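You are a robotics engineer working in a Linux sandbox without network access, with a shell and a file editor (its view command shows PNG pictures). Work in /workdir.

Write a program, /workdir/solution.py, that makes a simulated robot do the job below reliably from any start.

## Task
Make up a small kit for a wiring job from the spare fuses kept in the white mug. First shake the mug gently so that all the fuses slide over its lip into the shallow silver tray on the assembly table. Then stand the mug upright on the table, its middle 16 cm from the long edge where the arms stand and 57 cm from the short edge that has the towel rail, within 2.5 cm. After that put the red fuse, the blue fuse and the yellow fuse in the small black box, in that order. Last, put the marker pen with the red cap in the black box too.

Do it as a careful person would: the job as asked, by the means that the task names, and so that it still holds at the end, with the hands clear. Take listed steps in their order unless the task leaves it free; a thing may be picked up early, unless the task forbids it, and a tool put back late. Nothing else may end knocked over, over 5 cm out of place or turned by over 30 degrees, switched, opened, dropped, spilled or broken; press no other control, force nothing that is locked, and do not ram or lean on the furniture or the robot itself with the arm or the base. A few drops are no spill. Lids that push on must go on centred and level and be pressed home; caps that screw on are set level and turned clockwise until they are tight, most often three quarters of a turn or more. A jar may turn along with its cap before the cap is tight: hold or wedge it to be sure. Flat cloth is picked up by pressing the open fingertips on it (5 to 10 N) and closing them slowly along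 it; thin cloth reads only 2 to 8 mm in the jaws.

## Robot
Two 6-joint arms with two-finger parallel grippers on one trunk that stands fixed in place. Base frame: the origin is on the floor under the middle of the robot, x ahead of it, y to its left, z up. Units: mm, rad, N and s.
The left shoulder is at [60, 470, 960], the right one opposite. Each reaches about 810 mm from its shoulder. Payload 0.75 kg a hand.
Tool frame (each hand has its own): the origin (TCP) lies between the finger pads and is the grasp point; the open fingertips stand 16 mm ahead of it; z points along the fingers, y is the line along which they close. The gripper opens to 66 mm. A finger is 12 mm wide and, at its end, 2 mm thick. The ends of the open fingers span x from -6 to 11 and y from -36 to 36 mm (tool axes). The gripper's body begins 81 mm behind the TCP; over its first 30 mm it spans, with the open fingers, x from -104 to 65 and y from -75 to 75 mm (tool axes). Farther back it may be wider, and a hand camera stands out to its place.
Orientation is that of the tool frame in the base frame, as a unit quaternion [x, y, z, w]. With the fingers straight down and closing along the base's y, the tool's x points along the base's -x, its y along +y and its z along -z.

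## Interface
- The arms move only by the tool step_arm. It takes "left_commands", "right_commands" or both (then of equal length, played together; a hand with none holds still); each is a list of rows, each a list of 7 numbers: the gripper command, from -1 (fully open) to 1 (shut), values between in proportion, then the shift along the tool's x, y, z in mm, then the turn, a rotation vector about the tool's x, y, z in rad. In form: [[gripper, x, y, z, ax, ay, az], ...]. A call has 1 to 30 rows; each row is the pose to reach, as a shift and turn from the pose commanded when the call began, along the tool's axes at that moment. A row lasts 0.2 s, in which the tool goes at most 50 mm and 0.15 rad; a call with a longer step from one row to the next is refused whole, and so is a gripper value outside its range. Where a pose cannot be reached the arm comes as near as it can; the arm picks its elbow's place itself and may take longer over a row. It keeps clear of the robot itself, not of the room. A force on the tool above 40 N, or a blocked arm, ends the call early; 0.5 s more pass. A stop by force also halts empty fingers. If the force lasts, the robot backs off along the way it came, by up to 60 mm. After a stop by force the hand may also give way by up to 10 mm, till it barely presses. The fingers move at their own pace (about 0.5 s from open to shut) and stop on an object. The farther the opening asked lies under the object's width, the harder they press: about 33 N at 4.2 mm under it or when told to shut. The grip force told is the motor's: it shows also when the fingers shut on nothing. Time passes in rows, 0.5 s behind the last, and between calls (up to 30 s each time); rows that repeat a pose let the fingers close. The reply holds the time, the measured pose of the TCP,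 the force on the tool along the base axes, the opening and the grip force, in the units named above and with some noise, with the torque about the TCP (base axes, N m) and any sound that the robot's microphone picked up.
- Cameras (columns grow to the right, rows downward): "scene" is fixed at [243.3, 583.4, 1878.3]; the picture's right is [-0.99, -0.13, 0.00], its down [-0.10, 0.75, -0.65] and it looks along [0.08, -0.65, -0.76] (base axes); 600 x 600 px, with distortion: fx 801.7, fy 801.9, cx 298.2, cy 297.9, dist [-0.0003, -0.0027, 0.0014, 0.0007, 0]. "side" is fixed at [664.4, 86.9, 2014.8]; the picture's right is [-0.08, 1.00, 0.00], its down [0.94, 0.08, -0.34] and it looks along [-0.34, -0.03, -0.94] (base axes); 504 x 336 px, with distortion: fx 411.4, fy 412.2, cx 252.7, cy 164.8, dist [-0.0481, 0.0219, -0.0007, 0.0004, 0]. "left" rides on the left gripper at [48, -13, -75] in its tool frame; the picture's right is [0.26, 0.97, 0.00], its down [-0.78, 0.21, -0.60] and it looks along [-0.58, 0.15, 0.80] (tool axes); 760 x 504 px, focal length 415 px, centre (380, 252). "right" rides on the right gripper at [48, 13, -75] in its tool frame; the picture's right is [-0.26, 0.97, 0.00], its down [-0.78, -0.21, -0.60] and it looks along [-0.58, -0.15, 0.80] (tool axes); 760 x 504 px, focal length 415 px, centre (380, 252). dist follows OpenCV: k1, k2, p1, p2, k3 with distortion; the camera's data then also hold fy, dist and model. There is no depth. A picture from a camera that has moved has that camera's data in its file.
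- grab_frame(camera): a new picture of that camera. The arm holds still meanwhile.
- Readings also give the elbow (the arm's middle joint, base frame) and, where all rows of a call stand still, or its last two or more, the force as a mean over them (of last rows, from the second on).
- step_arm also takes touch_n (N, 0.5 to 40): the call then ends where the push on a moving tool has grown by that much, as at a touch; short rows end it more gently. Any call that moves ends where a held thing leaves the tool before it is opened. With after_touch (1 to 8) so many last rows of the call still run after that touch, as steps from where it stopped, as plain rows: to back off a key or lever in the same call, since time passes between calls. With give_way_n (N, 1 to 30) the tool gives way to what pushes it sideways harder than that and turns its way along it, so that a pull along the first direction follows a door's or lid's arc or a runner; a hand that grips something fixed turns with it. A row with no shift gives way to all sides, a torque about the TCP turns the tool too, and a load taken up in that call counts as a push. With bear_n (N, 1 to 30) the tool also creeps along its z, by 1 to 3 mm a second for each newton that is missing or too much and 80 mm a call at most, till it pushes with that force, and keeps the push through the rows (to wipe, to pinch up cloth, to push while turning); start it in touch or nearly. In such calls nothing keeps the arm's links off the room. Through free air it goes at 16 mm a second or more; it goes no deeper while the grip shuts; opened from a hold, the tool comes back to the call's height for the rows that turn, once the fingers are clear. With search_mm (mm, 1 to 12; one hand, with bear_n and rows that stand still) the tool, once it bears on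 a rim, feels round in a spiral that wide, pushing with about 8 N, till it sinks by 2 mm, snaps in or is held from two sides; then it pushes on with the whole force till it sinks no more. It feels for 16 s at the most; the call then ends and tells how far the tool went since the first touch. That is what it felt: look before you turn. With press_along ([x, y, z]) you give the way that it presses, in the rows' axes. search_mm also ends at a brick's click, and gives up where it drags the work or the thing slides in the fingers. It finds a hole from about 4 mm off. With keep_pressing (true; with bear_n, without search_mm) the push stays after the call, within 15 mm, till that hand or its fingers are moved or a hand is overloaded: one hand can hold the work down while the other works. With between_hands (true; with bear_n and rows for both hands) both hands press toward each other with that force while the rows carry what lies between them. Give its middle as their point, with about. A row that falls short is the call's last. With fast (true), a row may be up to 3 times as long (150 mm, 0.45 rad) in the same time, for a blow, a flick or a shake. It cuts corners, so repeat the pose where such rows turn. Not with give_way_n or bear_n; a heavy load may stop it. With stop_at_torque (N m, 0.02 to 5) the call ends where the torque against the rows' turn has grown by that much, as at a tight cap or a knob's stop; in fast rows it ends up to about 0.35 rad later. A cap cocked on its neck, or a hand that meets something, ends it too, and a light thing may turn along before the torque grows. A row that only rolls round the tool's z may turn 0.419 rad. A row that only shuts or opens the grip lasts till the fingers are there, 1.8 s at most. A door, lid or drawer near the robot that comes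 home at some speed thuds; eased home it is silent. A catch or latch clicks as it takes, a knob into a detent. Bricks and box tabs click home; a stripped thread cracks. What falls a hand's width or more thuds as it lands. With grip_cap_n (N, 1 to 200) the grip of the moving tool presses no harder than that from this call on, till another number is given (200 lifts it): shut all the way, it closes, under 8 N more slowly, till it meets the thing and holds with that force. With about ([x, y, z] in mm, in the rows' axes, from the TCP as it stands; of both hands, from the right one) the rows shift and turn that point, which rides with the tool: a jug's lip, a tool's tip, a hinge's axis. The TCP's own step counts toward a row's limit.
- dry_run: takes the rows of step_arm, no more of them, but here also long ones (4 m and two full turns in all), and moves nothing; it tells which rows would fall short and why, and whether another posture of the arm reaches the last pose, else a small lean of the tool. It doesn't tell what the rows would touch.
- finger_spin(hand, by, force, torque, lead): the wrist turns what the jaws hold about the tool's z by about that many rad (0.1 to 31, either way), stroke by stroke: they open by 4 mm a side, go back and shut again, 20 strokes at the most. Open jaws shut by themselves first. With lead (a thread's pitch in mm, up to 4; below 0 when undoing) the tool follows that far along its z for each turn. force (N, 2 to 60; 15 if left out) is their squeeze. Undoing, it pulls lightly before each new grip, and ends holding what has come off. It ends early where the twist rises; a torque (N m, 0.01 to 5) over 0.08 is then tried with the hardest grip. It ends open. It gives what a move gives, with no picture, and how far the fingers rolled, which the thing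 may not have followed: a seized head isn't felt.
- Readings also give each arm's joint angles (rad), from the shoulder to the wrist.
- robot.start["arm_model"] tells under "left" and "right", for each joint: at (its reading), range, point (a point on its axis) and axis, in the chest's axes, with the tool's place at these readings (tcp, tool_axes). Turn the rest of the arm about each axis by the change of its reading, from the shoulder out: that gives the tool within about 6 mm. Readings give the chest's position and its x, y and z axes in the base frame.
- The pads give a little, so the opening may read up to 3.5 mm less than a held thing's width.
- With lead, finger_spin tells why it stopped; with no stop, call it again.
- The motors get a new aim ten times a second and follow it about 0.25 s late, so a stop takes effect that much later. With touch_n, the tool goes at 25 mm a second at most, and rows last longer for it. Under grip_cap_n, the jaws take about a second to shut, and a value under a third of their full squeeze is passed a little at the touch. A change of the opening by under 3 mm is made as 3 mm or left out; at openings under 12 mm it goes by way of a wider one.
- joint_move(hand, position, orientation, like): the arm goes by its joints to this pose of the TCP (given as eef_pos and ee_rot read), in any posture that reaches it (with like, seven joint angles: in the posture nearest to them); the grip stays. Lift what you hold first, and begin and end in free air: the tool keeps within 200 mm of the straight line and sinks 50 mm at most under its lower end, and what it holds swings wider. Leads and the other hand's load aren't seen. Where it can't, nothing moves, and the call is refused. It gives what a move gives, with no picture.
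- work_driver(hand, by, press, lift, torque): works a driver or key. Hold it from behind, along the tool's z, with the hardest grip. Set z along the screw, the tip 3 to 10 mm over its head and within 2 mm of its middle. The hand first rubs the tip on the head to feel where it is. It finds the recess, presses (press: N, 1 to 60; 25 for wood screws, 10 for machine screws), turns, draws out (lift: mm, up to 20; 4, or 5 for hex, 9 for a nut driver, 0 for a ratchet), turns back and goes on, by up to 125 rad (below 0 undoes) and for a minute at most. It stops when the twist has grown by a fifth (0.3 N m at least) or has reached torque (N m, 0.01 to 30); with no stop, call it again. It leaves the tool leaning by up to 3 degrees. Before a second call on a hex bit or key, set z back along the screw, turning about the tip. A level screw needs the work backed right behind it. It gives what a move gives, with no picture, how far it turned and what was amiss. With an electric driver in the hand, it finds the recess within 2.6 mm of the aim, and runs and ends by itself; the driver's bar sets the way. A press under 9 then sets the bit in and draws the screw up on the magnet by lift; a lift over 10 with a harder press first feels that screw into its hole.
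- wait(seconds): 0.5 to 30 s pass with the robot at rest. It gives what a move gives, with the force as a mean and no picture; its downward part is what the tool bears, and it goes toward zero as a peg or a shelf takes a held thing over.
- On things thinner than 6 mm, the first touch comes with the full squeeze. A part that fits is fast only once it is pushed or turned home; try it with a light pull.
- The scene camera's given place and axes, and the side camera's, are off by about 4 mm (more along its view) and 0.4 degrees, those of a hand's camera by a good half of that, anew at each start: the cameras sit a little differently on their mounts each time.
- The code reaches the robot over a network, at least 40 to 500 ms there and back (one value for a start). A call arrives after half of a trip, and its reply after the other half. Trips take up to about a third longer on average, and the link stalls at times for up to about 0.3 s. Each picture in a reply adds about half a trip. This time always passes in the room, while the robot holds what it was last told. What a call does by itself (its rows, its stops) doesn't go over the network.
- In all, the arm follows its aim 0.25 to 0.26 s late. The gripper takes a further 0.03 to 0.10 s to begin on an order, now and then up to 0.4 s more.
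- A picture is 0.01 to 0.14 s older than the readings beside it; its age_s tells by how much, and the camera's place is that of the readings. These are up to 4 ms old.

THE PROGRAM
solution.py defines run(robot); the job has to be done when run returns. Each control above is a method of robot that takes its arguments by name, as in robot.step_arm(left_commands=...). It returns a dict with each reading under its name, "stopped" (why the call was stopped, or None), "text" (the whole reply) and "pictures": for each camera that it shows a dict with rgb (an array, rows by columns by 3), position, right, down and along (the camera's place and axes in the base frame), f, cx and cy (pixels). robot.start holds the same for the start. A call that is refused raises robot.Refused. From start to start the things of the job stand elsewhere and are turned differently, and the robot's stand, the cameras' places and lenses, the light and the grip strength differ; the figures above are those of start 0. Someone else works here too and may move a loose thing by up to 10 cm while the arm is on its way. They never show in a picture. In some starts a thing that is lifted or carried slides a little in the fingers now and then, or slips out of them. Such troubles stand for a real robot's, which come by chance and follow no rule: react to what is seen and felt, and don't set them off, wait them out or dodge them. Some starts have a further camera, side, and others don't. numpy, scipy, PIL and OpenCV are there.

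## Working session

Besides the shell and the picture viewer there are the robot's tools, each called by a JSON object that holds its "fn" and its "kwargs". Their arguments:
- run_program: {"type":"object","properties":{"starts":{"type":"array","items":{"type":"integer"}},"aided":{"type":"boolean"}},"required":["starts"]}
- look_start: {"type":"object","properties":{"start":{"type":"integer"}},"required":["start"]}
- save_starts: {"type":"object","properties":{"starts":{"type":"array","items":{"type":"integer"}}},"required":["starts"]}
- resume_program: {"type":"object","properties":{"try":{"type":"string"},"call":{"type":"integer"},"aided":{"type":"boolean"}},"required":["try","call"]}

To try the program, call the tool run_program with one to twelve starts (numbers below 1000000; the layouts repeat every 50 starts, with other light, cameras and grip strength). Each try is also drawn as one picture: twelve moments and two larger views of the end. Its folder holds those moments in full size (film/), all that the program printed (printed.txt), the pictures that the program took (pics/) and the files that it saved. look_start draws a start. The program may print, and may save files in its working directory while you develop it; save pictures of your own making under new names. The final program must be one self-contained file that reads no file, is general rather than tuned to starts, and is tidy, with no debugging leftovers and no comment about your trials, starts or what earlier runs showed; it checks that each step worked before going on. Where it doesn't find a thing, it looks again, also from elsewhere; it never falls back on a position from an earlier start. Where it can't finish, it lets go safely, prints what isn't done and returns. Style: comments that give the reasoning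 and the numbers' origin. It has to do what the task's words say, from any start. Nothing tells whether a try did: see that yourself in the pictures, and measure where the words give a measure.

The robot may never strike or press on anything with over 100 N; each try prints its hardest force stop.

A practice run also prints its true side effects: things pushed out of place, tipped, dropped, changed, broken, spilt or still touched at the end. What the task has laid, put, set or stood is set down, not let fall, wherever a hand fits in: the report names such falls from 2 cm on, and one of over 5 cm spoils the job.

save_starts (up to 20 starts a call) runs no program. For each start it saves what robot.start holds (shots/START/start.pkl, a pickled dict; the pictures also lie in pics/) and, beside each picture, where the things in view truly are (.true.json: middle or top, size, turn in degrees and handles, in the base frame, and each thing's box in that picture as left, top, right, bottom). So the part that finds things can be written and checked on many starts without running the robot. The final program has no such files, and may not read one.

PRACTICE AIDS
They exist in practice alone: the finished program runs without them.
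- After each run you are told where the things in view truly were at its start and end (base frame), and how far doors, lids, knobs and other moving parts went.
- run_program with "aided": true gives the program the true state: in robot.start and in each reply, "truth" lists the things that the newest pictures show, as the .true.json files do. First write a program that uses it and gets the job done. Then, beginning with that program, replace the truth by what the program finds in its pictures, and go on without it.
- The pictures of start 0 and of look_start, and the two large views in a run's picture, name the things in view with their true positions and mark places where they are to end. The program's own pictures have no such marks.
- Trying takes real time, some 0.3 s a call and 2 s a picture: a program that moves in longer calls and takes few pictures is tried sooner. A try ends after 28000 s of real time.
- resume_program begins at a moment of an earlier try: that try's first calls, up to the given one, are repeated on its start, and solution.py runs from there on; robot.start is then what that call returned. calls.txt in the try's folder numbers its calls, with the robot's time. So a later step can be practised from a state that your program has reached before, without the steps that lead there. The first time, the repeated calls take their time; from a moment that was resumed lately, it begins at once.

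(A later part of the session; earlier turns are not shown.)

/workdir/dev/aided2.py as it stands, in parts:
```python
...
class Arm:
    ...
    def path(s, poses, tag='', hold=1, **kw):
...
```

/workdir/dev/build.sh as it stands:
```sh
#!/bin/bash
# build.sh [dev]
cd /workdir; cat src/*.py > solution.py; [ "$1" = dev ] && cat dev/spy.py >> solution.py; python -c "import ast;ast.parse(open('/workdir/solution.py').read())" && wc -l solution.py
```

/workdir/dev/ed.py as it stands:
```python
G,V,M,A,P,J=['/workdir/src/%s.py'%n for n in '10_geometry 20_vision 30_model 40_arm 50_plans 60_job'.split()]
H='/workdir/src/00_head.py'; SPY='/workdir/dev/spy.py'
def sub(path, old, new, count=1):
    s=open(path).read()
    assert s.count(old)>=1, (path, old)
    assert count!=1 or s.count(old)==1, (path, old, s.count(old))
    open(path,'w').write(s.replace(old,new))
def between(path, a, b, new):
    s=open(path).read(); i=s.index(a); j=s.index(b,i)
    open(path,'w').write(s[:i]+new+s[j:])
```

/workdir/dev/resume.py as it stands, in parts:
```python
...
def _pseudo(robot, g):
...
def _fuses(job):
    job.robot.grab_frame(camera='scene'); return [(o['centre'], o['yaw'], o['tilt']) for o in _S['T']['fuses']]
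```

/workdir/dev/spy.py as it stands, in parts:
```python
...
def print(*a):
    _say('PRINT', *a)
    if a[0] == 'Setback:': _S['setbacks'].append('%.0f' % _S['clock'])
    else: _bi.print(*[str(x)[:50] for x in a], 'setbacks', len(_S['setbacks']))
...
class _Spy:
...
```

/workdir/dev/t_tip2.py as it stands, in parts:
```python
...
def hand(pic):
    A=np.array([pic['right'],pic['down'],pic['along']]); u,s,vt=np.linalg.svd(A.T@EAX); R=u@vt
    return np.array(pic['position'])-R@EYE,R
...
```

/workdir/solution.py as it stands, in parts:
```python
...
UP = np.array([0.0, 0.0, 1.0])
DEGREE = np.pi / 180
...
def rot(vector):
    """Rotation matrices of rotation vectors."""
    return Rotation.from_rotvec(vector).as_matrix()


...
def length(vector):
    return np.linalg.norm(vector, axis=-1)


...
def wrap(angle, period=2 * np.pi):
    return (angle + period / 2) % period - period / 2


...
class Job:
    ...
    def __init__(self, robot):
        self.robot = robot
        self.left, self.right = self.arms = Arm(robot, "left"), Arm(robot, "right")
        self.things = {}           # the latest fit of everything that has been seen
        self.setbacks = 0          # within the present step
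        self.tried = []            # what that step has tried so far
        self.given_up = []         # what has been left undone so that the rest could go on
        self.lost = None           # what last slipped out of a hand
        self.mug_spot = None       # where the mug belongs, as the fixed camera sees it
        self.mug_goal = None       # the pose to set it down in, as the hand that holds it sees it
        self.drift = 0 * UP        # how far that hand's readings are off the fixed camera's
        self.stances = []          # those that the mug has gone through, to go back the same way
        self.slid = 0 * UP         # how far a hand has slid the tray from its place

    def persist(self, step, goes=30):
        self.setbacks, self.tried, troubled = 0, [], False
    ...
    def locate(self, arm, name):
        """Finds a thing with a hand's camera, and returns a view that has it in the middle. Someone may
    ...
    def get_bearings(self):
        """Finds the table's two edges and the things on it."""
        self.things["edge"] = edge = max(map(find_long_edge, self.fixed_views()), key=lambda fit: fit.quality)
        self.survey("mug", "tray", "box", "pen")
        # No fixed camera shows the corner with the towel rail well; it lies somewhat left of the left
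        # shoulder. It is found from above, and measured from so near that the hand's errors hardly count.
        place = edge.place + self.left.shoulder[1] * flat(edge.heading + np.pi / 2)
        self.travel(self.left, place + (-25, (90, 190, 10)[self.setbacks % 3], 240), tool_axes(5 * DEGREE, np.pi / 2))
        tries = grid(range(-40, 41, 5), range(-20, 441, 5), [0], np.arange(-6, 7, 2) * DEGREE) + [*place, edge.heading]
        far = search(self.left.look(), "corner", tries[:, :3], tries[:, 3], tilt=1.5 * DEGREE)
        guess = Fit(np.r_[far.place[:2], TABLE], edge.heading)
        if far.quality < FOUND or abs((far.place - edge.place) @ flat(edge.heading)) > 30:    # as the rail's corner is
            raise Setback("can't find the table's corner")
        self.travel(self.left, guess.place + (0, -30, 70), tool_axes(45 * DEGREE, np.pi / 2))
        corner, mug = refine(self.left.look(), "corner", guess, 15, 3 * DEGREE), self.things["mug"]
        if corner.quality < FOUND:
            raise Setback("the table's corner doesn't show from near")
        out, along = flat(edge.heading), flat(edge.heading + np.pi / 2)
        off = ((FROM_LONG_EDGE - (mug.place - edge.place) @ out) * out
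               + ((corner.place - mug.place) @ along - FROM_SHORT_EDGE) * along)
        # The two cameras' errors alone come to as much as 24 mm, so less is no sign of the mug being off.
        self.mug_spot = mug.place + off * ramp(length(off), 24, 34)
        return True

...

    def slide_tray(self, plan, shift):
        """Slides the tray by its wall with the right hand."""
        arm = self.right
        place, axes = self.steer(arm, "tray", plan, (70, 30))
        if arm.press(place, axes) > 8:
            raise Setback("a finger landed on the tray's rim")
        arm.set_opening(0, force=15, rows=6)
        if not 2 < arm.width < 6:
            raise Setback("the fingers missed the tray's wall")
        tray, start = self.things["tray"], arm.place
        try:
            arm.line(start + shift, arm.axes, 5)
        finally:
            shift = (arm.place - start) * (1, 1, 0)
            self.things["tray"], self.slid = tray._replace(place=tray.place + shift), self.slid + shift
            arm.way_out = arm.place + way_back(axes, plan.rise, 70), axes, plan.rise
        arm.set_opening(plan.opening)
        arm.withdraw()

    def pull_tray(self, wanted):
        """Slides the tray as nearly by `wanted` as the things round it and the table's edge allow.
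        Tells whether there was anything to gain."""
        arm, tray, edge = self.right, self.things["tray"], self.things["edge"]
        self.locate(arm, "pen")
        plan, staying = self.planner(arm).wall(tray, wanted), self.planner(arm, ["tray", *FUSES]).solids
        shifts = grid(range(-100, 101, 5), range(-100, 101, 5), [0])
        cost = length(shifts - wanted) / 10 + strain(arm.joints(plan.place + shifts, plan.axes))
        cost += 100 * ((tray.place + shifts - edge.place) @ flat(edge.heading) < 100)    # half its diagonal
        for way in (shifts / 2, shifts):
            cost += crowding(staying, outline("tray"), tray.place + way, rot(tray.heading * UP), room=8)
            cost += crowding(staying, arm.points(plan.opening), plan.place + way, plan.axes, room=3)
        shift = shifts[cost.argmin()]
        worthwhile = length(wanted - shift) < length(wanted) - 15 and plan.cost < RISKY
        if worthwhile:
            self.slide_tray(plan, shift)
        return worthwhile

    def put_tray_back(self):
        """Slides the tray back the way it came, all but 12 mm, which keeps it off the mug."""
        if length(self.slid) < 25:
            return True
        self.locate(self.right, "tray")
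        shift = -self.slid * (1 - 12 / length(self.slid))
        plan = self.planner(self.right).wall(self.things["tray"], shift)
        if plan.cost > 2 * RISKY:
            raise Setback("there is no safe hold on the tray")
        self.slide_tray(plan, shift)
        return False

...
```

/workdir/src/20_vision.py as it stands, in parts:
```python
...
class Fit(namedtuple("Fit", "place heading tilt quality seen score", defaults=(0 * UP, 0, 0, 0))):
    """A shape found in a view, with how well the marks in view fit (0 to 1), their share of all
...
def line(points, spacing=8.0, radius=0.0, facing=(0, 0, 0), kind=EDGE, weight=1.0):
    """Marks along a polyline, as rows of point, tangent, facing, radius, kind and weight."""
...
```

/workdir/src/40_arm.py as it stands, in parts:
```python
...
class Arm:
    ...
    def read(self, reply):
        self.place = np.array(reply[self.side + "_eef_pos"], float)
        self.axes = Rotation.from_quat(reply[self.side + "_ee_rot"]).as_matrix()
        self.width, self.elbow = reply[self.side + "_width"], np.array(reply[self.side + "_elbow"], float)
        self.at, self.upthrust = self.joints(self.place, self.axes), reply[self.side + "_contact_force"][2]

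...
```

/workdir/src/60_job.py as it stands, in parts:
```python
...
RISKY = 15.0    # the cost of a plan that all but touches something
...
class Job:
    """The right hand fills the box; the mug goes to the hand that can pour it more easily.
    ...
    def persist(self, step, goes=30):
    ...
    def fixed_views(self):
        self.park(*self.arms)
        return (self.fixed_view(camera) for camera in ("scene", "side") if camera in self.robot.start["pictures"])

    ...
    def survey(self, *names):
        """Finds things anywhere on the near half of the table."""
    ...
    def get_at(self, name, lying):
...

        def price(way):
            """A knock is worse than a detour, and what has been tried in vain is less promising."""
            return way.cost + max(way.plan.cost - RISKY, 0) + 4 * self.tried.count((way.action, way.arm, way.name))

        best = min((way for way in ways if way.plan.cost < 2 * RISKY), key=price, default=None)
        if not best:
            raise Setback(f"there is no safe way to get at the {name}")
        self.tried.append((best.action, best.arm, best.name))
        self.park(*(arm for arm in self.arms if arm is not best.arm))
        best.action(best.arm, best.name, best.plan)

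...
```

View /workdir/v/a.png

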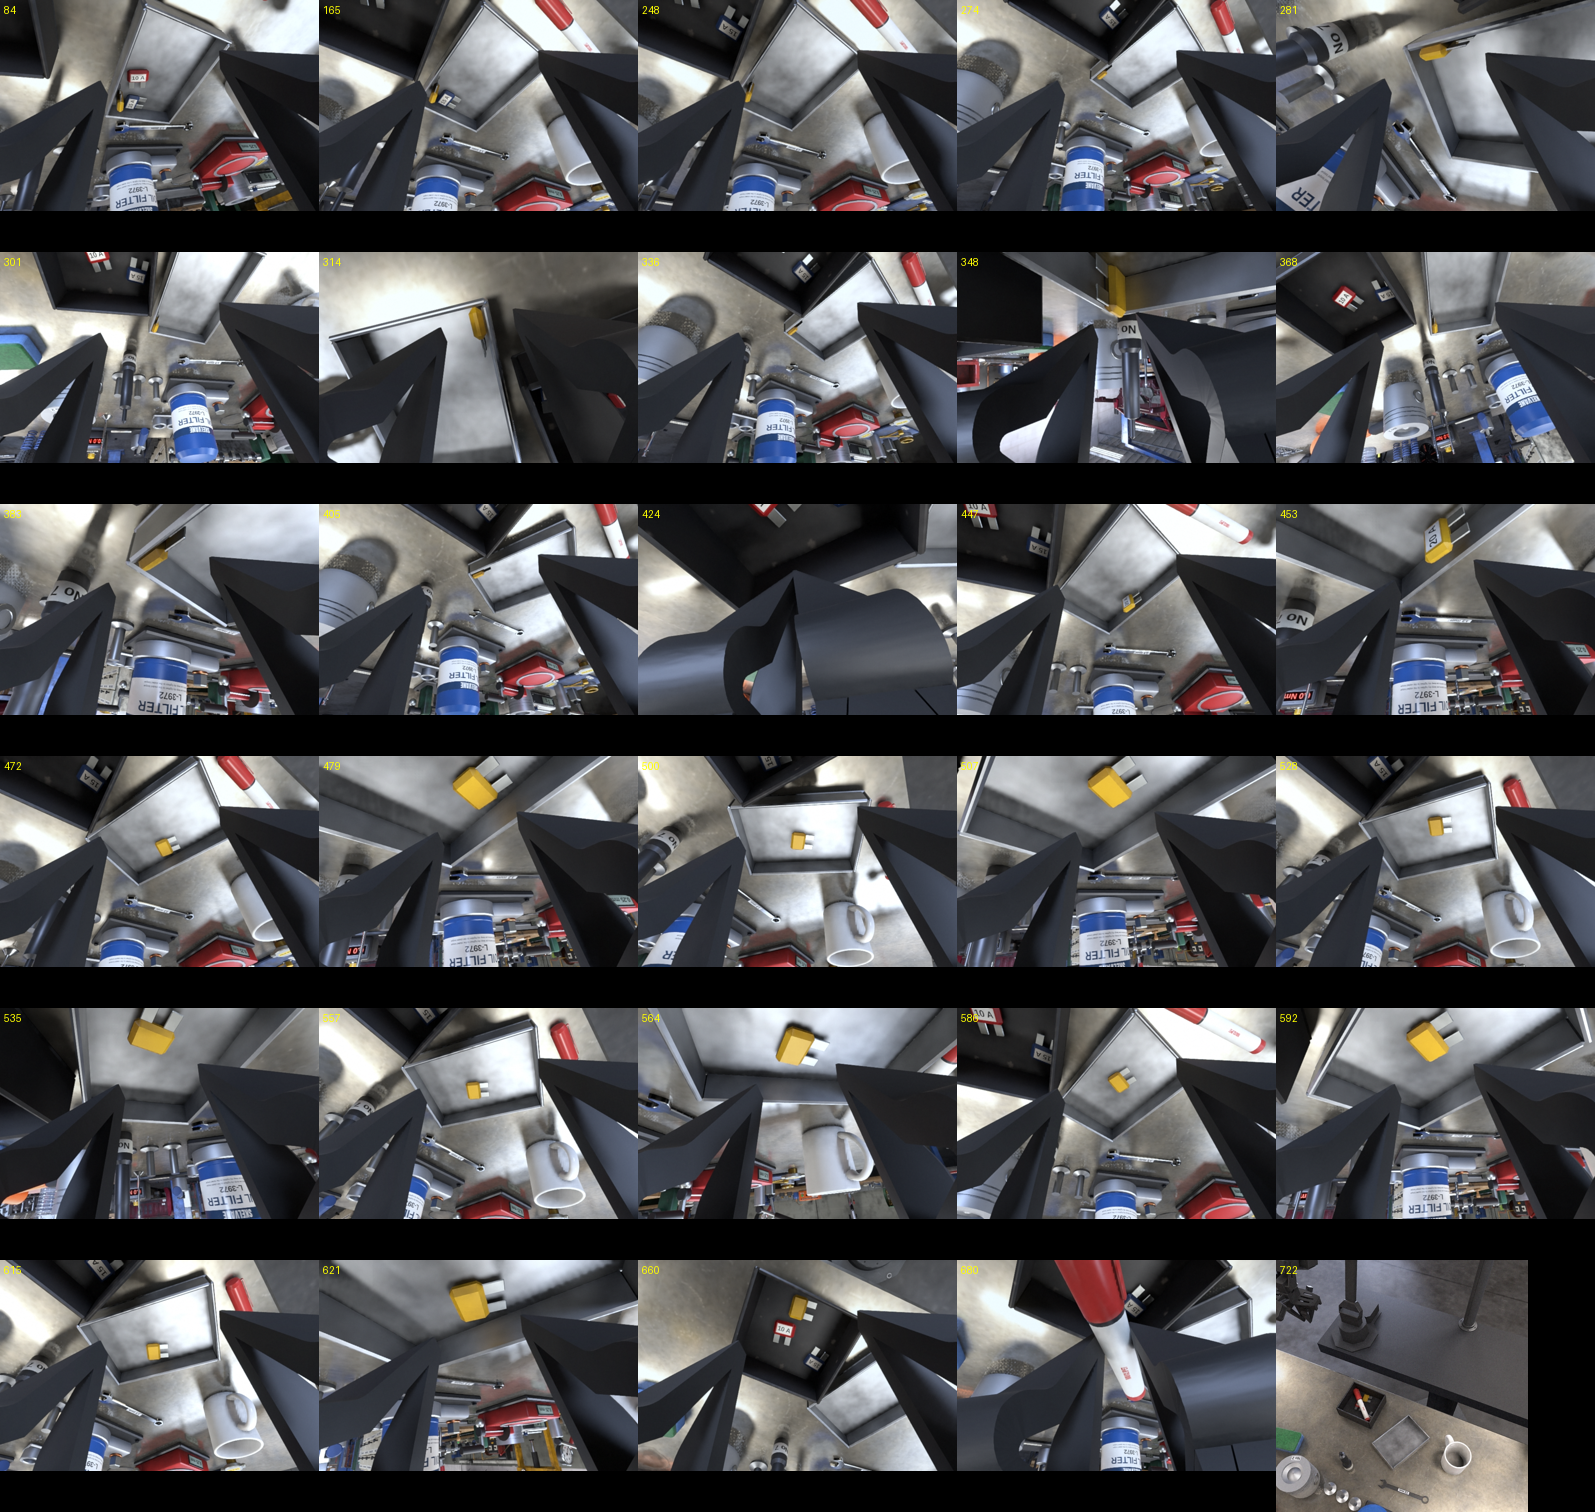

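```bash
cd /workdir; python - <<'E'
import glob,re
import numpy as np
rows=[]
for r in sorted(glob.glob('runs/0[34]*_start*/log.txt')):
    t=open(r).read()
    if 'box_up pen' not in t: continue
    ev=re.findall(r'MOVED tray \[(.*?)\] (\S+) -> \[(.*?)\] (\S+)',t)
    if not ev: rows.append((0,0,r,0,0)); continue
    f=lambda s:np.array([float(x) for x in s.split(',')])
    w=lambda a:(a+180)%360-180
    d=np.linalg.norm(f(ev[-1][2])-f(ev[0][0])); a=w(float(ev[-1][3])-float(ev[0][1]))
    big=max(ev,key=lambda e:np.linalg.norm(f(e[2])-f(e[0])))
    rows.append((abs(a),d,r,np.linalg.norm(f(big[2])-f(big[0])),w(float(big[3])-float(big[1])), 'slide_tray' in t))
print(len(rows))
for x in sorted(rows,reverse=True)[:12]: print('turn %.0f moved %.0f %s biggest step %.0f turn %.0f'%x[:5], x[5:])
print()
for x in sorted(rows,key=lambda x:-x[1])[:10]: print('turn %.0f moved %.0f %s biggest step %.0f turn %.0f'%x[:5], x[5:])
E
dev/build.sh dev
```

```text
118
turn 5 moved 30 runs/033_start234/log.txt biggest step 35 turn 0 (True,)
turn 3 moved 20 runs/047_start1038/log.txt biggest step 74 turn 1 (True,)
turn 3 moved 18 runs/046_start1025/log.txt biggest step 18 turn 3 (False,)
turn 3 moved 18 runs/047_start1045/log.txt biggest step 62 turn 0 (True,)
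turn 3 moved 16 runs/033_start184/log.txt biggest step 32 turn 1 (True,)
turn 3 moved 5 runs/032_start143/log.txt biggest step 80 turn -3 (True,)
turn 3 moved 2 runs/037_start284/log.txt biggest step 30 turn 1 (True,)
turn 2 moved 77 runs/030_start60/log.txt biggest step 77 turn 2 (False,)
turn 2 moved 23 runs/037_start232/log.txt biggest step 16 turn 2 (False,)
turn 2 moved 11 runs/035_start231/log.txt biggest step 55 turn -1 (True,)
turn 2 moved 8 runs/047_start1034/log.txt biggest step 32 turn -1 (True,)
turn 2 moved 8 runs/034_start143/log.txt biggest step 88 turn 0 (True,)

turn 2 moved 77 runs/030_start60/log.txt biggest step 77 turn 2 (False,)
turn 0 moved 41 runs/032_start184/log.txt biggest step 36 turn 0 (True,)
turn 5 moved 30 runs/033_start234/log.txt biggest step 35 turn 0 (True,)
turn 1 moved 30 runs/031_start134/log.txt biggest step 30 turn -1 (True,)
turn 0 moved 26 runs/044_start1017/log.txt biggest step 26 turn -1 (True,)
turn 2 moved 23 runs/037_start232/log.txt biggest step 16 turn 2 (False,)
turn 0 moved 20 runs/037_start237/log.txt biggest step 86 turn 2 (True,)
turn 3 moved 20 runs/047_start1038/log.txt biggest step 74 turn 1 (True,)
turn 3 moved 18 runs/046_start1025/log.txt biggest step 18 turn 3 (False,)
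turn 1 moved 18 runs/037_start290/log.txt biggest step 87 turn 1 (True,)
1709 solution.py
```

{"fn": "run_program", "kwargs": {"starts": [2080], "aided": true}}

```text
start 2080: the program ran to its end; ended at 523 s after 244 calls; force stops 0; side effects: none; picture: runs/060_start2080/film.png
truly, at the start (base frame, mm): mug middle [462.0, 130.0, 967.0], turned -180.0 degrees; parts tray middle [496.0, -25.0, 935.0], turned 174.0 degrees; assembly table top [732.0, -223.0, 920.0], turned -90.0 degrees; fuse middle [482.0, 118.0, 931.0], turned -90.0 degrees; parts tray middle [433.0, -213.0, 947.0], turned -87.0 degrees; fuse middle [482.0, 143.0, 936.0], turned -90.0 degrees; fuse middle [482.0, 145.0, 943.0], turned -98.0 degrees; marker pen middle [360.0, -7.0, 929.0], turned -97.0 degrees; sponge middle [635.0, -400.0, 936.0]
truly, at the end (base frame, mm): mug middle [464.0, 127.0, 967.0], turned -173.0 degrees; parts tray middle [497.0, -30.0, 935.0], turned 172.0 degrees; assembly table top [732.0, -223.0, 920.0], turned -90.0 degrees; fuse middle [430.0, -207.0, 928.0], turned -175.0 degrees; parts tray middle [435.0, -210.0, 947.0], turned -87.0 degrees; fuse middle [462.0, -223.0, 928.0], turned 167.0 degrees; fuse middle [444.0, -173.0, 928.0], turned -15.0 degrees; marker pen middle [440.0, -205.0, 941.0], turned -128.0 degrees; radiator cap middle [620.0, 435.0, 935.0], turned -10.0 degrees; sponge middle [635.0, -400.0, 936.0]; cap tester pump handle middle [706.0, 520.0, 1063.0], turned to -0.0 degrees (shut 0.0, open 35.0)
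truly, parts that move: cap tester pump handle turns from 0 (shut) to 35 (open) degrees: -0 at the start, -0 to -0 on the way, -0 at the end; cap tester bleed button slides from 0 (shut) to 6 (open) mm: -0 at the start, -0 to -0 on the way, -0 at the end; ring filer crank turns from 0 (shut) to 360 (open) degrees: 0 at the start, 0 to 0 on the way, 0 at the end
All done. setbacks 0
RESULT mug axis [ 2.9 -0.7] cpu 110   setbacks 0
```

```bash
cd /workdir; cat dev/resume.py; sed -n 120,140p dev/spy.py; cat dev/r_pair.py; python - <<'E'
calls=[l.split() for l in open('/workdir/runs/059_start2080/calls.txt')]
import glob,os
pics=sorted(os.path.basename(p)[:-4] for p in glob.glob('/workdir/runs/059_start2080/pics/*.png'))[4:]
g=[c for c in calls if c[-1]=='grab_frame']
print(len(g),len(pics))
print(' '.join('%s=%s'%(p,c[0]) for p,c in zip(pics,g) if 240<int(p[:3])<640))
E
```

```text
# ---- resume helper
def _pseudo(robot, g):
    class P: arms = []
    _S['job'] = P
    r = robot.wait(seconds=0.5); st = dict(r); st['pictures'] = {}
    for c in ('scene', 'left', 'right'):
        x = robot.grab_frame(camera=c); st['pictures'][c] = x['pictures'][c]
        if 'truth' in x: _truth(x['truth']); st['truth'] = x['truth']
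    st.setdefault('chest position', robot.start.get('chest position'))
    p = P(); p.start = st; p.Refused = robot.Refused; p.step_arm = robot.step_arm; p.grab_frame = robot.grab_frame
    return p
def _fuses(job):
    job.robot.grab_frame(camera='scene'); return [(o['centre'], o['yaw'], o['tilt']) for o in _S['T']['fuses']]
Job.tray_stays = _stays2
_init = Job.__init__
def _init2(s, robot): _init(s, robot); _S['job'] = s
Job.__init__ = _init2
_run = run
def run(robot):
    if 'truth' in robot.start: _truth(robot.start['truth'])
    t = _tm.process_time()
    try: _run(_Spy(robot))
    except Exception: _say(_tb.format_exc()); _bi.print(_tb.format_exc()[-400:])
    finally:
        _pk.dump(_S['log'], open('fits.pkl', 'wb'))
        m, c = _true_fit('mug'), _true_fit('corner')
        out = [o['centre'] for o in _S['T'].get('fuses', []) if 'box' in _S['T'] and length(np.subtract(o['centre'], _S['T']['box']['centre'])[:2]) > 80]
        if m and c: print('RESULT mug axis', (m[0].place - c[0].place - [160, -570, 0])[:2], 'cpu %.0f' % (_tm.process_time() - t), 'FUSES OUTSIDE' if out else '', out or '')

def run(robot):
    job = Job(_Spy(_pseudo(robot, None)))
    job.things["edge"] = max(map(find_long_edge, job.fixed_views()), key=lambda fit: fit.quality)
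    job.survey("mug", "tray", "box", "pen")
    for name in FUSES:
        print(name, job.persist(partial(job.box_up, name), 10), _fuses(job))
126 126
245_right=211 246_right=212 248_right=214 253_right=218 255_right=220 270_right=234 272_right=236 274_right=238 278_right=242 281_right=244 297_right=259 299_right=261 301_right=263 305_right=267 312_right=273 314_right=275 332_right=292 334_right=294 336_right=296 341_right=300 346_right=305 348_right=307 364_right=322 366_right=324 368_right=326 373_right=330 375_right=332 377_right=334 381_right=338 383_right=340 401_right=357 403_right=359 405_right=361 409_right=365 412_right=367 422_right=377 424_right=379 443_right=397 445_right=399 447_right=401 451_right=405 453_right=407 470_right=423 472_right=425 476_right=429 479_right=431 498_right=450 500_right=452 505_right=456 507_right=458 526_right=477 528_right=479 533_right=483 535_right=485 555_right=505 557_right=507 561_right=511 564_right=513 584_right=533 586_right=535 590_right=539 592_right=541 613_right=561 615_right=563 619_right=567 621_right=569 637_right=584 639_right=586
```

```bash
cd /workdir; python - <<'E'
import sys; sys.path.insert(0,'/workdir/dev')
from ed import *
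sub(J, '''            """A knock is worse than a detour, and what has been tried in vain is less promising."""
            return way.cost + max(way.plan.cost - RISKY, 0) + 4 * self.tried.count((way.action, way.arm, way.name))
''', '''            """A knock is worse than a detour, and what has been tried in vain is less promising, unless
            it has become clearly easier since."""
            earlier = [go for go in self.tried if isinstance(go, Way) and go[1:4] == way[1:4]]
            return way.cost + max(way.plan.cost - RISKY, 0) + 4 * sum(go.cost < way.cost + 3 for go in earlier)
''')
sub(J, "self.tried.append((best.action, best.arm, best.name))", "self.tried.append(best)")
E
grep -n "self.tried" src/60_job.py
cat > dev/r_yel.py <<'E'

def run(robot):
    job = Job(_Spy(_pseudo(robot, None)))
    job.things["edge"] = max(map(find_long_edge, job.fixed_views()), key=lambda fit: fit.quality)
    job.survey("mug", "tray", "box", "pen")
    print(job.persist(partial(job.box_up, "yellow fuse")), _fuses(job))
    print(job.persist(job.put_tray_back))
E
dev/build.sh dev; cat dev/resume.py dev/r_yel.py >> solution.py
```

```text
28:        self.tried = []            # what that step has tried so far
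38:        self.setbacks, self.tried, troubled = 0, [], False
344:        if "shaken" in self.tried:
347:            missing, twice = [name for name in FUSES if name not in lying], self.tried.count("shaken") > 1
359:            if self.tried.count("alarm") < 3 and not self.tray_stays(arm, first):    # three in a row are false
360:                self.tried.append("alarm")
363:        self.tried.append("shaken")
376:        if length(self.mug_spot - self.things["mug"].place) < min(within + 2 * len(self.tried), 21):
378:        self.tried.append(shift * (length(shift) < 25))
379:        self.take_mug(shift + np.sum(self.tried, axis=0) / 2)
387:        if "pair" in self.tried:    # where they did so anyway, they try higher up the fuse's 8 mm
412:        if self.setbacks and self.tried[-1:] == ["put"]:
414:        self.tried.append("put")
418:        watchful = container == "box" and name in list(FUSES)[:-1] and self.tried.count("pair") < 4
422:            self.tried.append("pair")
430:        self.tried.append(f"let go in the {container}")
514:            self.tried.append("anew")
539:            if name not in lying or (ways[0].cost < 6 and not self.tried):
554:            earlier = [go for go in self.tried if isinstance(go, Way) and go[1:4] == way[1:4]]
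560:        self.tried.append(best)
588:            if seen and "let go in the box" in self.tried:
590:            if seen and self.tried.count("anew") > 2:
1711 solution.py
```

{"fn": "resume_program", "kwargs": {"try": "059_start2080", "call": 212, "aided": true}}

```text
start 2080: the program ran to its end; ended at 783 s after 132 calls; force stops 0; side effects: table tray was pushed out of place; picture: runs/061_start2080/film.png
truly, at the start (base frame, mm): mug middle [462.0, 130.0, 967.0], turned -180.0 degrees; parts tray middle [496.0, -25.0, 935.0], turned 174.0 degrees; assembly table top [732.0, -223.0, 920.0], turned -90.0 degrees; fuse middle [482.0, 118.0, 931.0], turned -90.0 degrees; parts tray middle [433.0, -213.0, 947.0], turned -87.0 degrees; fuse middle [482.0, 143.0, 936.0], turned -90.0 degrees; fuse middle [482.0, 145.0, 943.0], turned -98.0 degrees; marker pen middle [360.0, -7.0, 929.0], turned -97.0 degrees; sponge middle [635.0, -400.0, 936.0]
truly, at the end (base frame, mm): mug middle [468.0, 120.0, 967.0], turned -141.0 degrees; parts tray middle [469.0, -77.0, 935.0], turned 176.0 degrees; assembly table top [732.0, -223.0, 920.0], turned -90.0 degrees; fuse middle [440.0, -220.0, 928.0], turned 110.0 degrees; parts tray middle [434.0, -212.0, 947.0], turned -87.0 degrees; fuse middle [449.0, -168.0, 928.0], turned -97.0 degrees; fuse middle [403.0, -209.0, 928.0], turned 7.0 degrees; marker pen middle [360.0, -7.0, 929.0], turned -97.0 degrees; fuel injector middle [625.0, -170.0, 995.0], turned -90.0 degrees; sponge middle [635.0, -400.0, 936.0]; piston middle [720.0, -280.0, 972.0], turned -70.0 degrees; tappet middle [707.0, -190.0, 947.0], turned -90.0 degrees; tappet middle [711.0, -145.0, 947.0], turned -90.0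 degrees; tappet middle [715.0, -100.0, 947.0], turned -90.0 degrees; spanner middle [625.0, 20.0, 923.0], turned -86.0 degrees; radiator cap middle [620.0, 435.0, 935.0], turned -10.0 degrees
truly, parts that move: cap tester pump handle turns from 0 (shut) to 35 (open) degrees: -0 at the start, -0 to -0 on the way, -0 at the end; cap tester bleed button slides from 0 (shut) to 6 (open) mm: -0 at the start, -0 to -0 on the way, -0 at the end; ring filer crank turns from 0 (shut) to 360 (open) degrees: 0 at the start, 0 to 0 on the way, 0 at the end
True [([440.0, -220.0, 928.0], 110.0, 0), ([449.0, -168 setbacks 1
True setbacks 1
```

```bash
cd /workdir; grep -E "MOVED|PRINT|search tray|take |draw_out|slide_tray|pull_tray|grasp =|fingertip =|TRUE|put " runs/061_start2080/log.txt | cut -c1-190 | head -70
```

```text
 492.7      #2 search tray [479.8 -64.2 920. ] h 175 tilt [0. 0.] q 0.78 seen 0.78 ERR [7.8 9.8 0. ] yaw -0.4 ttilt 0 0.5s
 500.7      TRUE fuses [([441.0, -220.0, 928.0], 110.0, 0), ([450.0, -168.0, 928.0], -97.0, 0), ([516.0, -119.0, 938.0], 114.0, 90)]
 508.8         #8 search tray [475.3 -75.9 919.6] h -8 tilt [ 0.2 -0.1] q 0.90 seen 0.68 ERR [ 3.3 -1.9 -0.4] yaw -3.2 ttilt 0 0.5s
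 508.8       TRUE fuses [([441.0, -220.0, 928.0], 110.0, 0), ([450.0, -168.0, 928.0], -97.0, 0), ([516.0, -119.0, 938.0], 114.0, 90)]
 508.8     grasp = Plan(4.5 at [ 511.2 -110.7  950.2] h 72 p 46 open 56) 
 508.8     grasp = Plan(71.8 at [ 510.9 -107.3  948.6] h -269 p 32 open 48) 
 508.8     take right yellow fuse Plan(4.5 at [ 511.2 -110.7  950.2] h 72 p 46 open 56)
 538.4  PRINT Setback: the fingers didn't close on the yellow fuse alone
 551.3     MOVED tray [472.0, -74.0, 935.0] 175.0 -> [471.0, -78.0, 935.0] 176.0 0
 551.3      TRUE fuses [([441.0, -220.0, 928.0], 110.0, 0), ([450.0, -168.0, 928.0], -97.0, 0), ([514.0, -124.0, 938.0], -82.0, 90)]
 558.3         #15 search tray [474.1 -77.6 919.5] h 173 tilt [-0.2 -0.4] q 0.91 seen 0.64 ERR [ 3.1  0.4 -0.5] yaw -3.1 ttilt 0 0.6s
 558.3       TRUE fuses [([441.0, -220.0, 928.0], 110.0, 0), ([450.0, -168.0, 928.0], -97.0, 0), ([514.0, -124.0, 938.0], -82.0, 90)]
 558.3     grasp = Plan(7.5 at [ 512.  -114.6  948.2] h 85 p 47 open 56) 
 558.3     fingertip = Plan(4.1 at [ 522.8 -123.7  949.2] h -23 p 55 open 0) 
 558.3     grasp = Plan(84.7 at [ 512.5 -111.7  946.2] h -266 p 33 open 48) 
 558.3     fingertip = Plan(638.3 at [ 515.2 -120.6  948.3] h -67 p 45 open 0) 
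 558.3     take right yellow fuse Plan(7.5 at [ 512.  -114.6  948.2] h 85 p 47 open 56)
 575.3     grasp = Plan(6.1 at [ 513.6 -121.1  951.6] h -94 p 70 open 40) 
 575.3     fingertip = Plan(1.4 at [ 517.7 -117.7  954.5] h -8 p 60 open 0) 
 575.3     grasp = Plan(384.4 at [ 507.4 -108.6  952.8] h -59 p 40 open 40) 
 575.3     fingertip = Plan(752.0 at [ 522.5 -122.6  953.7] h -112 p 85 open 0) 
 575.3     draw_out right yellow fuse Plan(1.4 at [ 517.7 -117.7  954.5] h -8 p 60 open 0)
 622.5      TRUE fuses [([441.0, -220.0, 928.0], 110.0, 0), ([450.0, -168.0, 928.0], -97.0, 0), ([509.0, -109.0, 928.0], -80.0, 0)]
 629.9         #23 search tray [474.2 -78.5 920.1] h 172 tilt [0.2 0.2] q 0.90 seen 0.66 ERR [ 6.2 -0.5  0.1] yaw -2.6 ttilt 0 0.5s
 629.9       TRUE fuses [([441.0, -220.0, 928.0], 110.0, 0), ([450.0, -168.0, 928.0], -97.0, 0), ([509.0, -109.0, 928.0], -80.0, 0)]
 629.9     grasp = Plan(11.7 at [ 514.  -113.4  939.7] h -103 p 70 open 40) 
 629.9     fingertip = Plan(0.8 at [ 518.5 -110.3  949.1] h -7 p 60 open 0) 
 629.9     grasp = Plan(80.9 at [ 507.4 -101.5  940.9] h -54 p 40 open 48) 
 629.9     fingertip = Plan(291.7 at [510.6 -99.3 948. ] h -52 p 45 open 0) 
 629.9     draw_out right yellow fuse Plan(0.8 at [ 518.5 -110.3  949.1] h -7 p 60 open 0)
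 682.8      TRUE fuses [([441.0, -220.0, 928.0], 110.0, 0), ([450.0, -168.0, 928.0], -97.0, 0), ([487.0, -96.0, 928.0], -81.0, 0)]
 690.0         #30 search tray [471.2 -79.9 917.5] h 172 tilt [ 0.6 -1.1] q 0.90 seen 0.62 ERR [ 3.2 -1.9 -2.5] yaw -3.9 ttilt 0 0.4s
 690.0       TRUE fuses [([441.0, -220.0, 928.0], 110.0, 0), ([450.0, -168.0, 928.0], -97.0, 0), ([487.0, -96.0, 928.0], -81.0, 0)]
 690.0     grasp = Plan(2.4 at [ 489.9 -105.3  936.5] h -91 p 70 open 48) 
 690.0     fingertip = Plan(0.6 at [495.5 -97.6 946.1] h 11 p 65 open 0) 
 690.0     grasp = Plan(43.2 at [487.2 -86.3 937.7] h -77 p 40 open 48) 
 690.0     fingertip = Plan(90.3 at [492.7 -84.7 944.9] h -67 p 45 open 0) 
 690.0     take right yellow fuse Plan(2.4 at [ 489.9 -105.3  936.5] h -91 p 70 open 48)
 731.0   put right box
 773.2      TRUE fuses [([440.0, -220.0, 928.0], 110.0, 0), ([449.0, -168.0, 928.0], -97.0, 0), ([403.0, -209.0, 928.0], 7.0, 0)]
 773.2  PRINT True [([440.0, -220.0, 928.0], 110.0, 0), ([449.0, -168.0, 928.0], -97.0, 0), ([403.0, -209.0, 928.0], 7.0, 0)]
 773.2  PRINT True
```

```bash
cd /workdir; cp -r src src_bak14; python - <<'E'
import sys; sys.path.insert(0,'/workdir/dev')
from ed import *
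sub(J, '''        self.slid = 0 * UP         # how far a hand has slid the tray from its place
''', '''        self.slid = 0 * UP         # how far a hand has slid the tray from its place
        self.tray_heading = None   # as it was found
''')
sub(J, '''        self.survey("mug", "tray", "box", "pen")
''', '''        self.survey("mug", "tray", "box", "pen")
        self.tray_heading = self.things["tray"].heading
''')
sub(J, '''    def slide_tray(self, plan, shift):
        """Slides the tray by its wall with the right hand."""
''', '''    def slide_tray(self, plan, shift, turn=0.0):
        """Slides the tray by its wall with the right hand, and turns it about its middle."""
''')
sub(J, '''        tray, start = self.things["tray"], arm.place
        try:
            arm.line(start + shift, arm.axes, 5)
        finally:
            shift = (arm.place - start) * (1, 1, 0)
            self.things["tray"], self.slid = tray._replace(place=tray.place + shift), self.slid + shift
''', '''        tray, turning = self.things["tray"], rot(turn * UP)
        start, axes = tray.place + turning @ (arm.place - tray.place), turning @ axes
        try:
            arm.line(start + shift, turning @ arm.axes, 5)
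        finally:
            shift = (arm.place - start) * (1, 1, 0)
            self.things["tray"], self.slid = Fit(tray.place + shift, tray.heading + turn), self.slid + shift
''')
sub(J, '''        """Slides the tray back the way it came, all but 12 mm, which keeps it off the mug."""
        if length(self.slid) < 25:
            return True
        self.locate(self.right, "tray")
        shift = -self.slid * (1 - 12 / length(self.slid))
''', '''        """Slides the tray back the way it came, all but 12 mm, which keeps it off the mug. A grip that
        caught its wall may also have turned it; 30 degrees are allowed, and 20 are put right."""
        self.survey("tray")
        turn = wrap(self.tray_heading - self.things["tray"].heading, np.pi)
        if length(self.slid) < 25 and abs(turn) < 20 * DEGREE:
            return True
        self.locate(self.right, "tray")
        shift = -self.slid * (1 - 12 / max(length(self.slid), 12))
''')
sub(J, '''        self.slide_tray(plan, shift)
        return False
''', '''        self.slide_tray(plan, shift, turn)
        return False
''')
E
grep -n "Fit = \|class Fit" -A14 src/20_vision.py | head -40
cat > dev/r_turn.py <<'E'

def run(robot):
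    job = Job(_Spy(_pseudo(robot, None)))
    job.things["edge"] = max(map(find_long_edge, job.fixed_views()), key=lambda fit: fit.quality)
    job.survey("mug", "tray", "box", "pen")
    job.tray_heading = 176 * DEGREE
    print(job.persist(job.put_tray_back))
    job.persist(job.clear_away)
E
dev/build.sh dev; cat dev/resume.py dev/r_turn.py >> solution.py
```

```text
13:class Fit(namedtuple("Fit", "place heading tilt quality seen score", defaults=(0 * UP, 0, 0, 0))):
14-    """A shape found in a view, with how well the marks in view fit (0 to 1), their share of all
15-    marks, and both as one score. The tilt (a rotation vector) is a fuse's or the pen's own; for a
16-    thing that stands on the table it is the camera's error."""
17-
18-    @property
19-    def axes(self):
20-        return rot(self.tilt) @ rot(self.heading * UP)
21-
22-
23-def line(points, spacing=8.0, radius=0.0, facing=(0, 0, 0), kind=EDGE, weight=1.0):
24-    """Marks along a polyline, as rows of point, tangent, facing, radius, kind and weight."""
25-    points = np.array(points, float)
26-    steps = length(np.diff(points, axis=0))
27-    ends = np.r_[0, np.cumsum(steps)]
1717 solution.py
```

{"fn": "resume_program", "kwargs": {"try": "059_start2080", "call": 668, "aided": true}}

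```text
start 2080: the program ran to its end; ended at 1563 s after 31 calls; force stops 0; side effects: none; picture: runs/062_start2080/film.png
truly, at the start (base frame, mm): mug middle [462.0, 130.0, 967.0], turned -180.0 degrees; parts tray middle [496.0, -25.0, 935.0], turned 174.0 degrees; assembly table top [732.0, -223.0, 920.0], turned -90.0 degrees; fuse middle [482.0, 118.0, 931.0], turned -90.0 degrees; parts tray middle [433.0, -213.0, 947.0], turned -87.0 degrees; fuse middle [482.0, 143.0, 936.0], turned -90.0 degrees; fuse middle [482.0, 145.0, 943.0], turned -98.0 degrees; marker pen middle [360.0, -7.0, 929.0], turned -97.0 degrees; sponge middle [635.0, -400.0, 936.0]
truly, at the end (base frame, mm): mug middle [468.0, 120.0, 967.0], turned -141.0 degrees; parts tray middle [483.0, -49.0, 935.0], turned 175.0 degrees; assembly table top [732.0, -223.0, 920.0], turned -90.0 degrees; fuse middle [424.0, -241.0, 928.0], turned 98.0 degrees; parts tray middle [422.0, -226.0, 947.0], turned -92.0 degrees; fuse middle [442.0, -182.0, 928.0], turned -100.0 degrees; fuse middle [384.0, -228.0, 928.0], turned 6.0 degrees; marker pen middle [420.0, -227.0, 941.0], turned -134.0 degrees; radiator cap middle [620.0, 435.0, 935.0], turned -10.0 degrees; sponge middle [635.0, -400.0, 936.0]; cap tester pump handle middle [706.0, 520.0, 1063.0], turned to -0.0 degrees (shut 0.0, open 35.0)
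truly, parts that move: cap tester pump handle turns from 0 (shut) to 35 (open) degrees: -0 at the start, -0 to -0 on the way, -0 at the end
True setbacks 0
```

```bash
cd /workdir; python - <<'E'
import sys; sys.path.insert(0,'/workdir/dev')
from ed import *
sub(J, '''            self.things["tray"], self.slid = Fit(tray.place + shift, tray.heading + turn), self.slid + shift
''', '''            self.things["tray"] = tray._replace(place=tray.place + shift, heading=tray.heading + turn)
            self.slid = self.slid + shift
''')
E
dev/build.sh; awk 'length>120' solution.py; diff final_v2.py solution.py; cp solution.py final_v3.py; cp -r src src_bak15; md5sum solution.py; python -m pyflakes solution.py 2>&1 | head; sed -n 1,19p solution.py; grep -n "open(\|truth\|pickle\|DEV\|print(" solution.py
```

```text
1584 solution.py
980a981
>         self.tray_heading = None   # as it was found
1175a1177
>         self.tray_heading = self.things["tray"].heading
1404,1405c1406,1407
<     def slide_tray(self, plan, shift):
<         """Slides the tray by its wall with the right hand."""
---
>     def slide_tray(self, plan, shift, turn=0.0):
>         """Slides the tray by its wall with the right hand, and turns it about its middle."""
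1413c1415,1416
<         tray, start = self.things["tray"], arm.place
---
>         tray, turning = self.things["tray"], rot(turn * UP)
>         start, axes = tray.place + turning @ (arm.place - tray.place), turning @ axes
1415c1418
<             arm.line(start + shift, arm.axes, 5)
---
>             arm.line(start + shift, turning @ arm.axes, 5)
1418c1421,1422
<             self.things["tray"], self.slid = tray._replace(place=tray.place + shift), self.slid + shift
---
>             self.things["tray"] = tray._replace(place=tray.place + shift, heading=tray.heading + turn)
>             self.slid = self.slid + shift
1442,1443c1446,1450
<         """Slides the tray back the way it came, all but 12 mm, which keeps it off the mug."""
<         if length(self.slid) < 25:
---
>         """Slides the tray back the way it came, all but 12 mm, which keeps it off the mug. A grip that
>         caught its wall may also have turned it; 30 degrees are allowed, and 20 are put right."""
>         self.survey("tray")
>         turn = wrap(self.tray_heading - self.things["tray"].heading, np.pi)
>         if length(self.slid) < 25 and abs(turn) < 20 * DEGREE:
1446c1453
<         shift = -self.slid * (1 - 12 / length(self.slid))
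---
>         shift = -self.slid * (1 - 12 / max(length(self.slid), 12))
1450c1457
<         self.slide_tray(plan, shift)
---
>         self.slide_tray(plan, shift, turn)
1497,1498c1504,1507
<             """A knock is worse than a detour, and what has been tried in vain is less promising."""
<             return way.cost + max(way.plan.cost - RISKY, 0) + 4 * self.tried.count((way.action, way.arm, way.name))
---
>             """A knock is worse than a detour, and what has been tried in vain is less promising, unless
>             it has become clearly easier since."""
>             earlier = [go for go in self.tried if isinstance(go, Way) and go[1:4] == way[1:4]]
>             return way.cost + max(way.plan.cost - RISKY, 0) + 4 * sum(go.cost < way.cost + 3 for go in earlier)
1503c1512
<         self.tried.append((best.action, best.arm, best.name))
---
>         self.tried.append(best)
8ad69f00185703f4997a7cb455843093  solution.py
python3.13: No module named pyflakes
"""Makes up a fuse kit: pours the fuses from the mug into the tray, stands the mug at its place,
and puts the red, the blue and the yellow fuse and then the marker pen into the black box.

Things are found by matching their outlines in the pictures: roughly with the fixed cameras, and
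exactly with the camera of the hand that is about to touch them. A hand's readings are some
millimetres and degrees off, but its camera is off with it, so every last approach is steered by
that camera. Poses and paths are chosen against a simple model of the hand and of the things.

Units are mm, rad and N, in the base frame. A pose is a pair of a place and a matrix whose columns
are the axes. The sizes of the things and of the fingers were measured in calibrated pictures.
"""
from collections import namedtuple
from copy import copy
from functools import partial
from itertools import chain

import cv2
import numpy as np
from scipy.spatial.transform import Rotation
993:                print("Setback:", trouble)
1584:    print("Not done: " + "; ".join(undone) if undone else "All done.")
```

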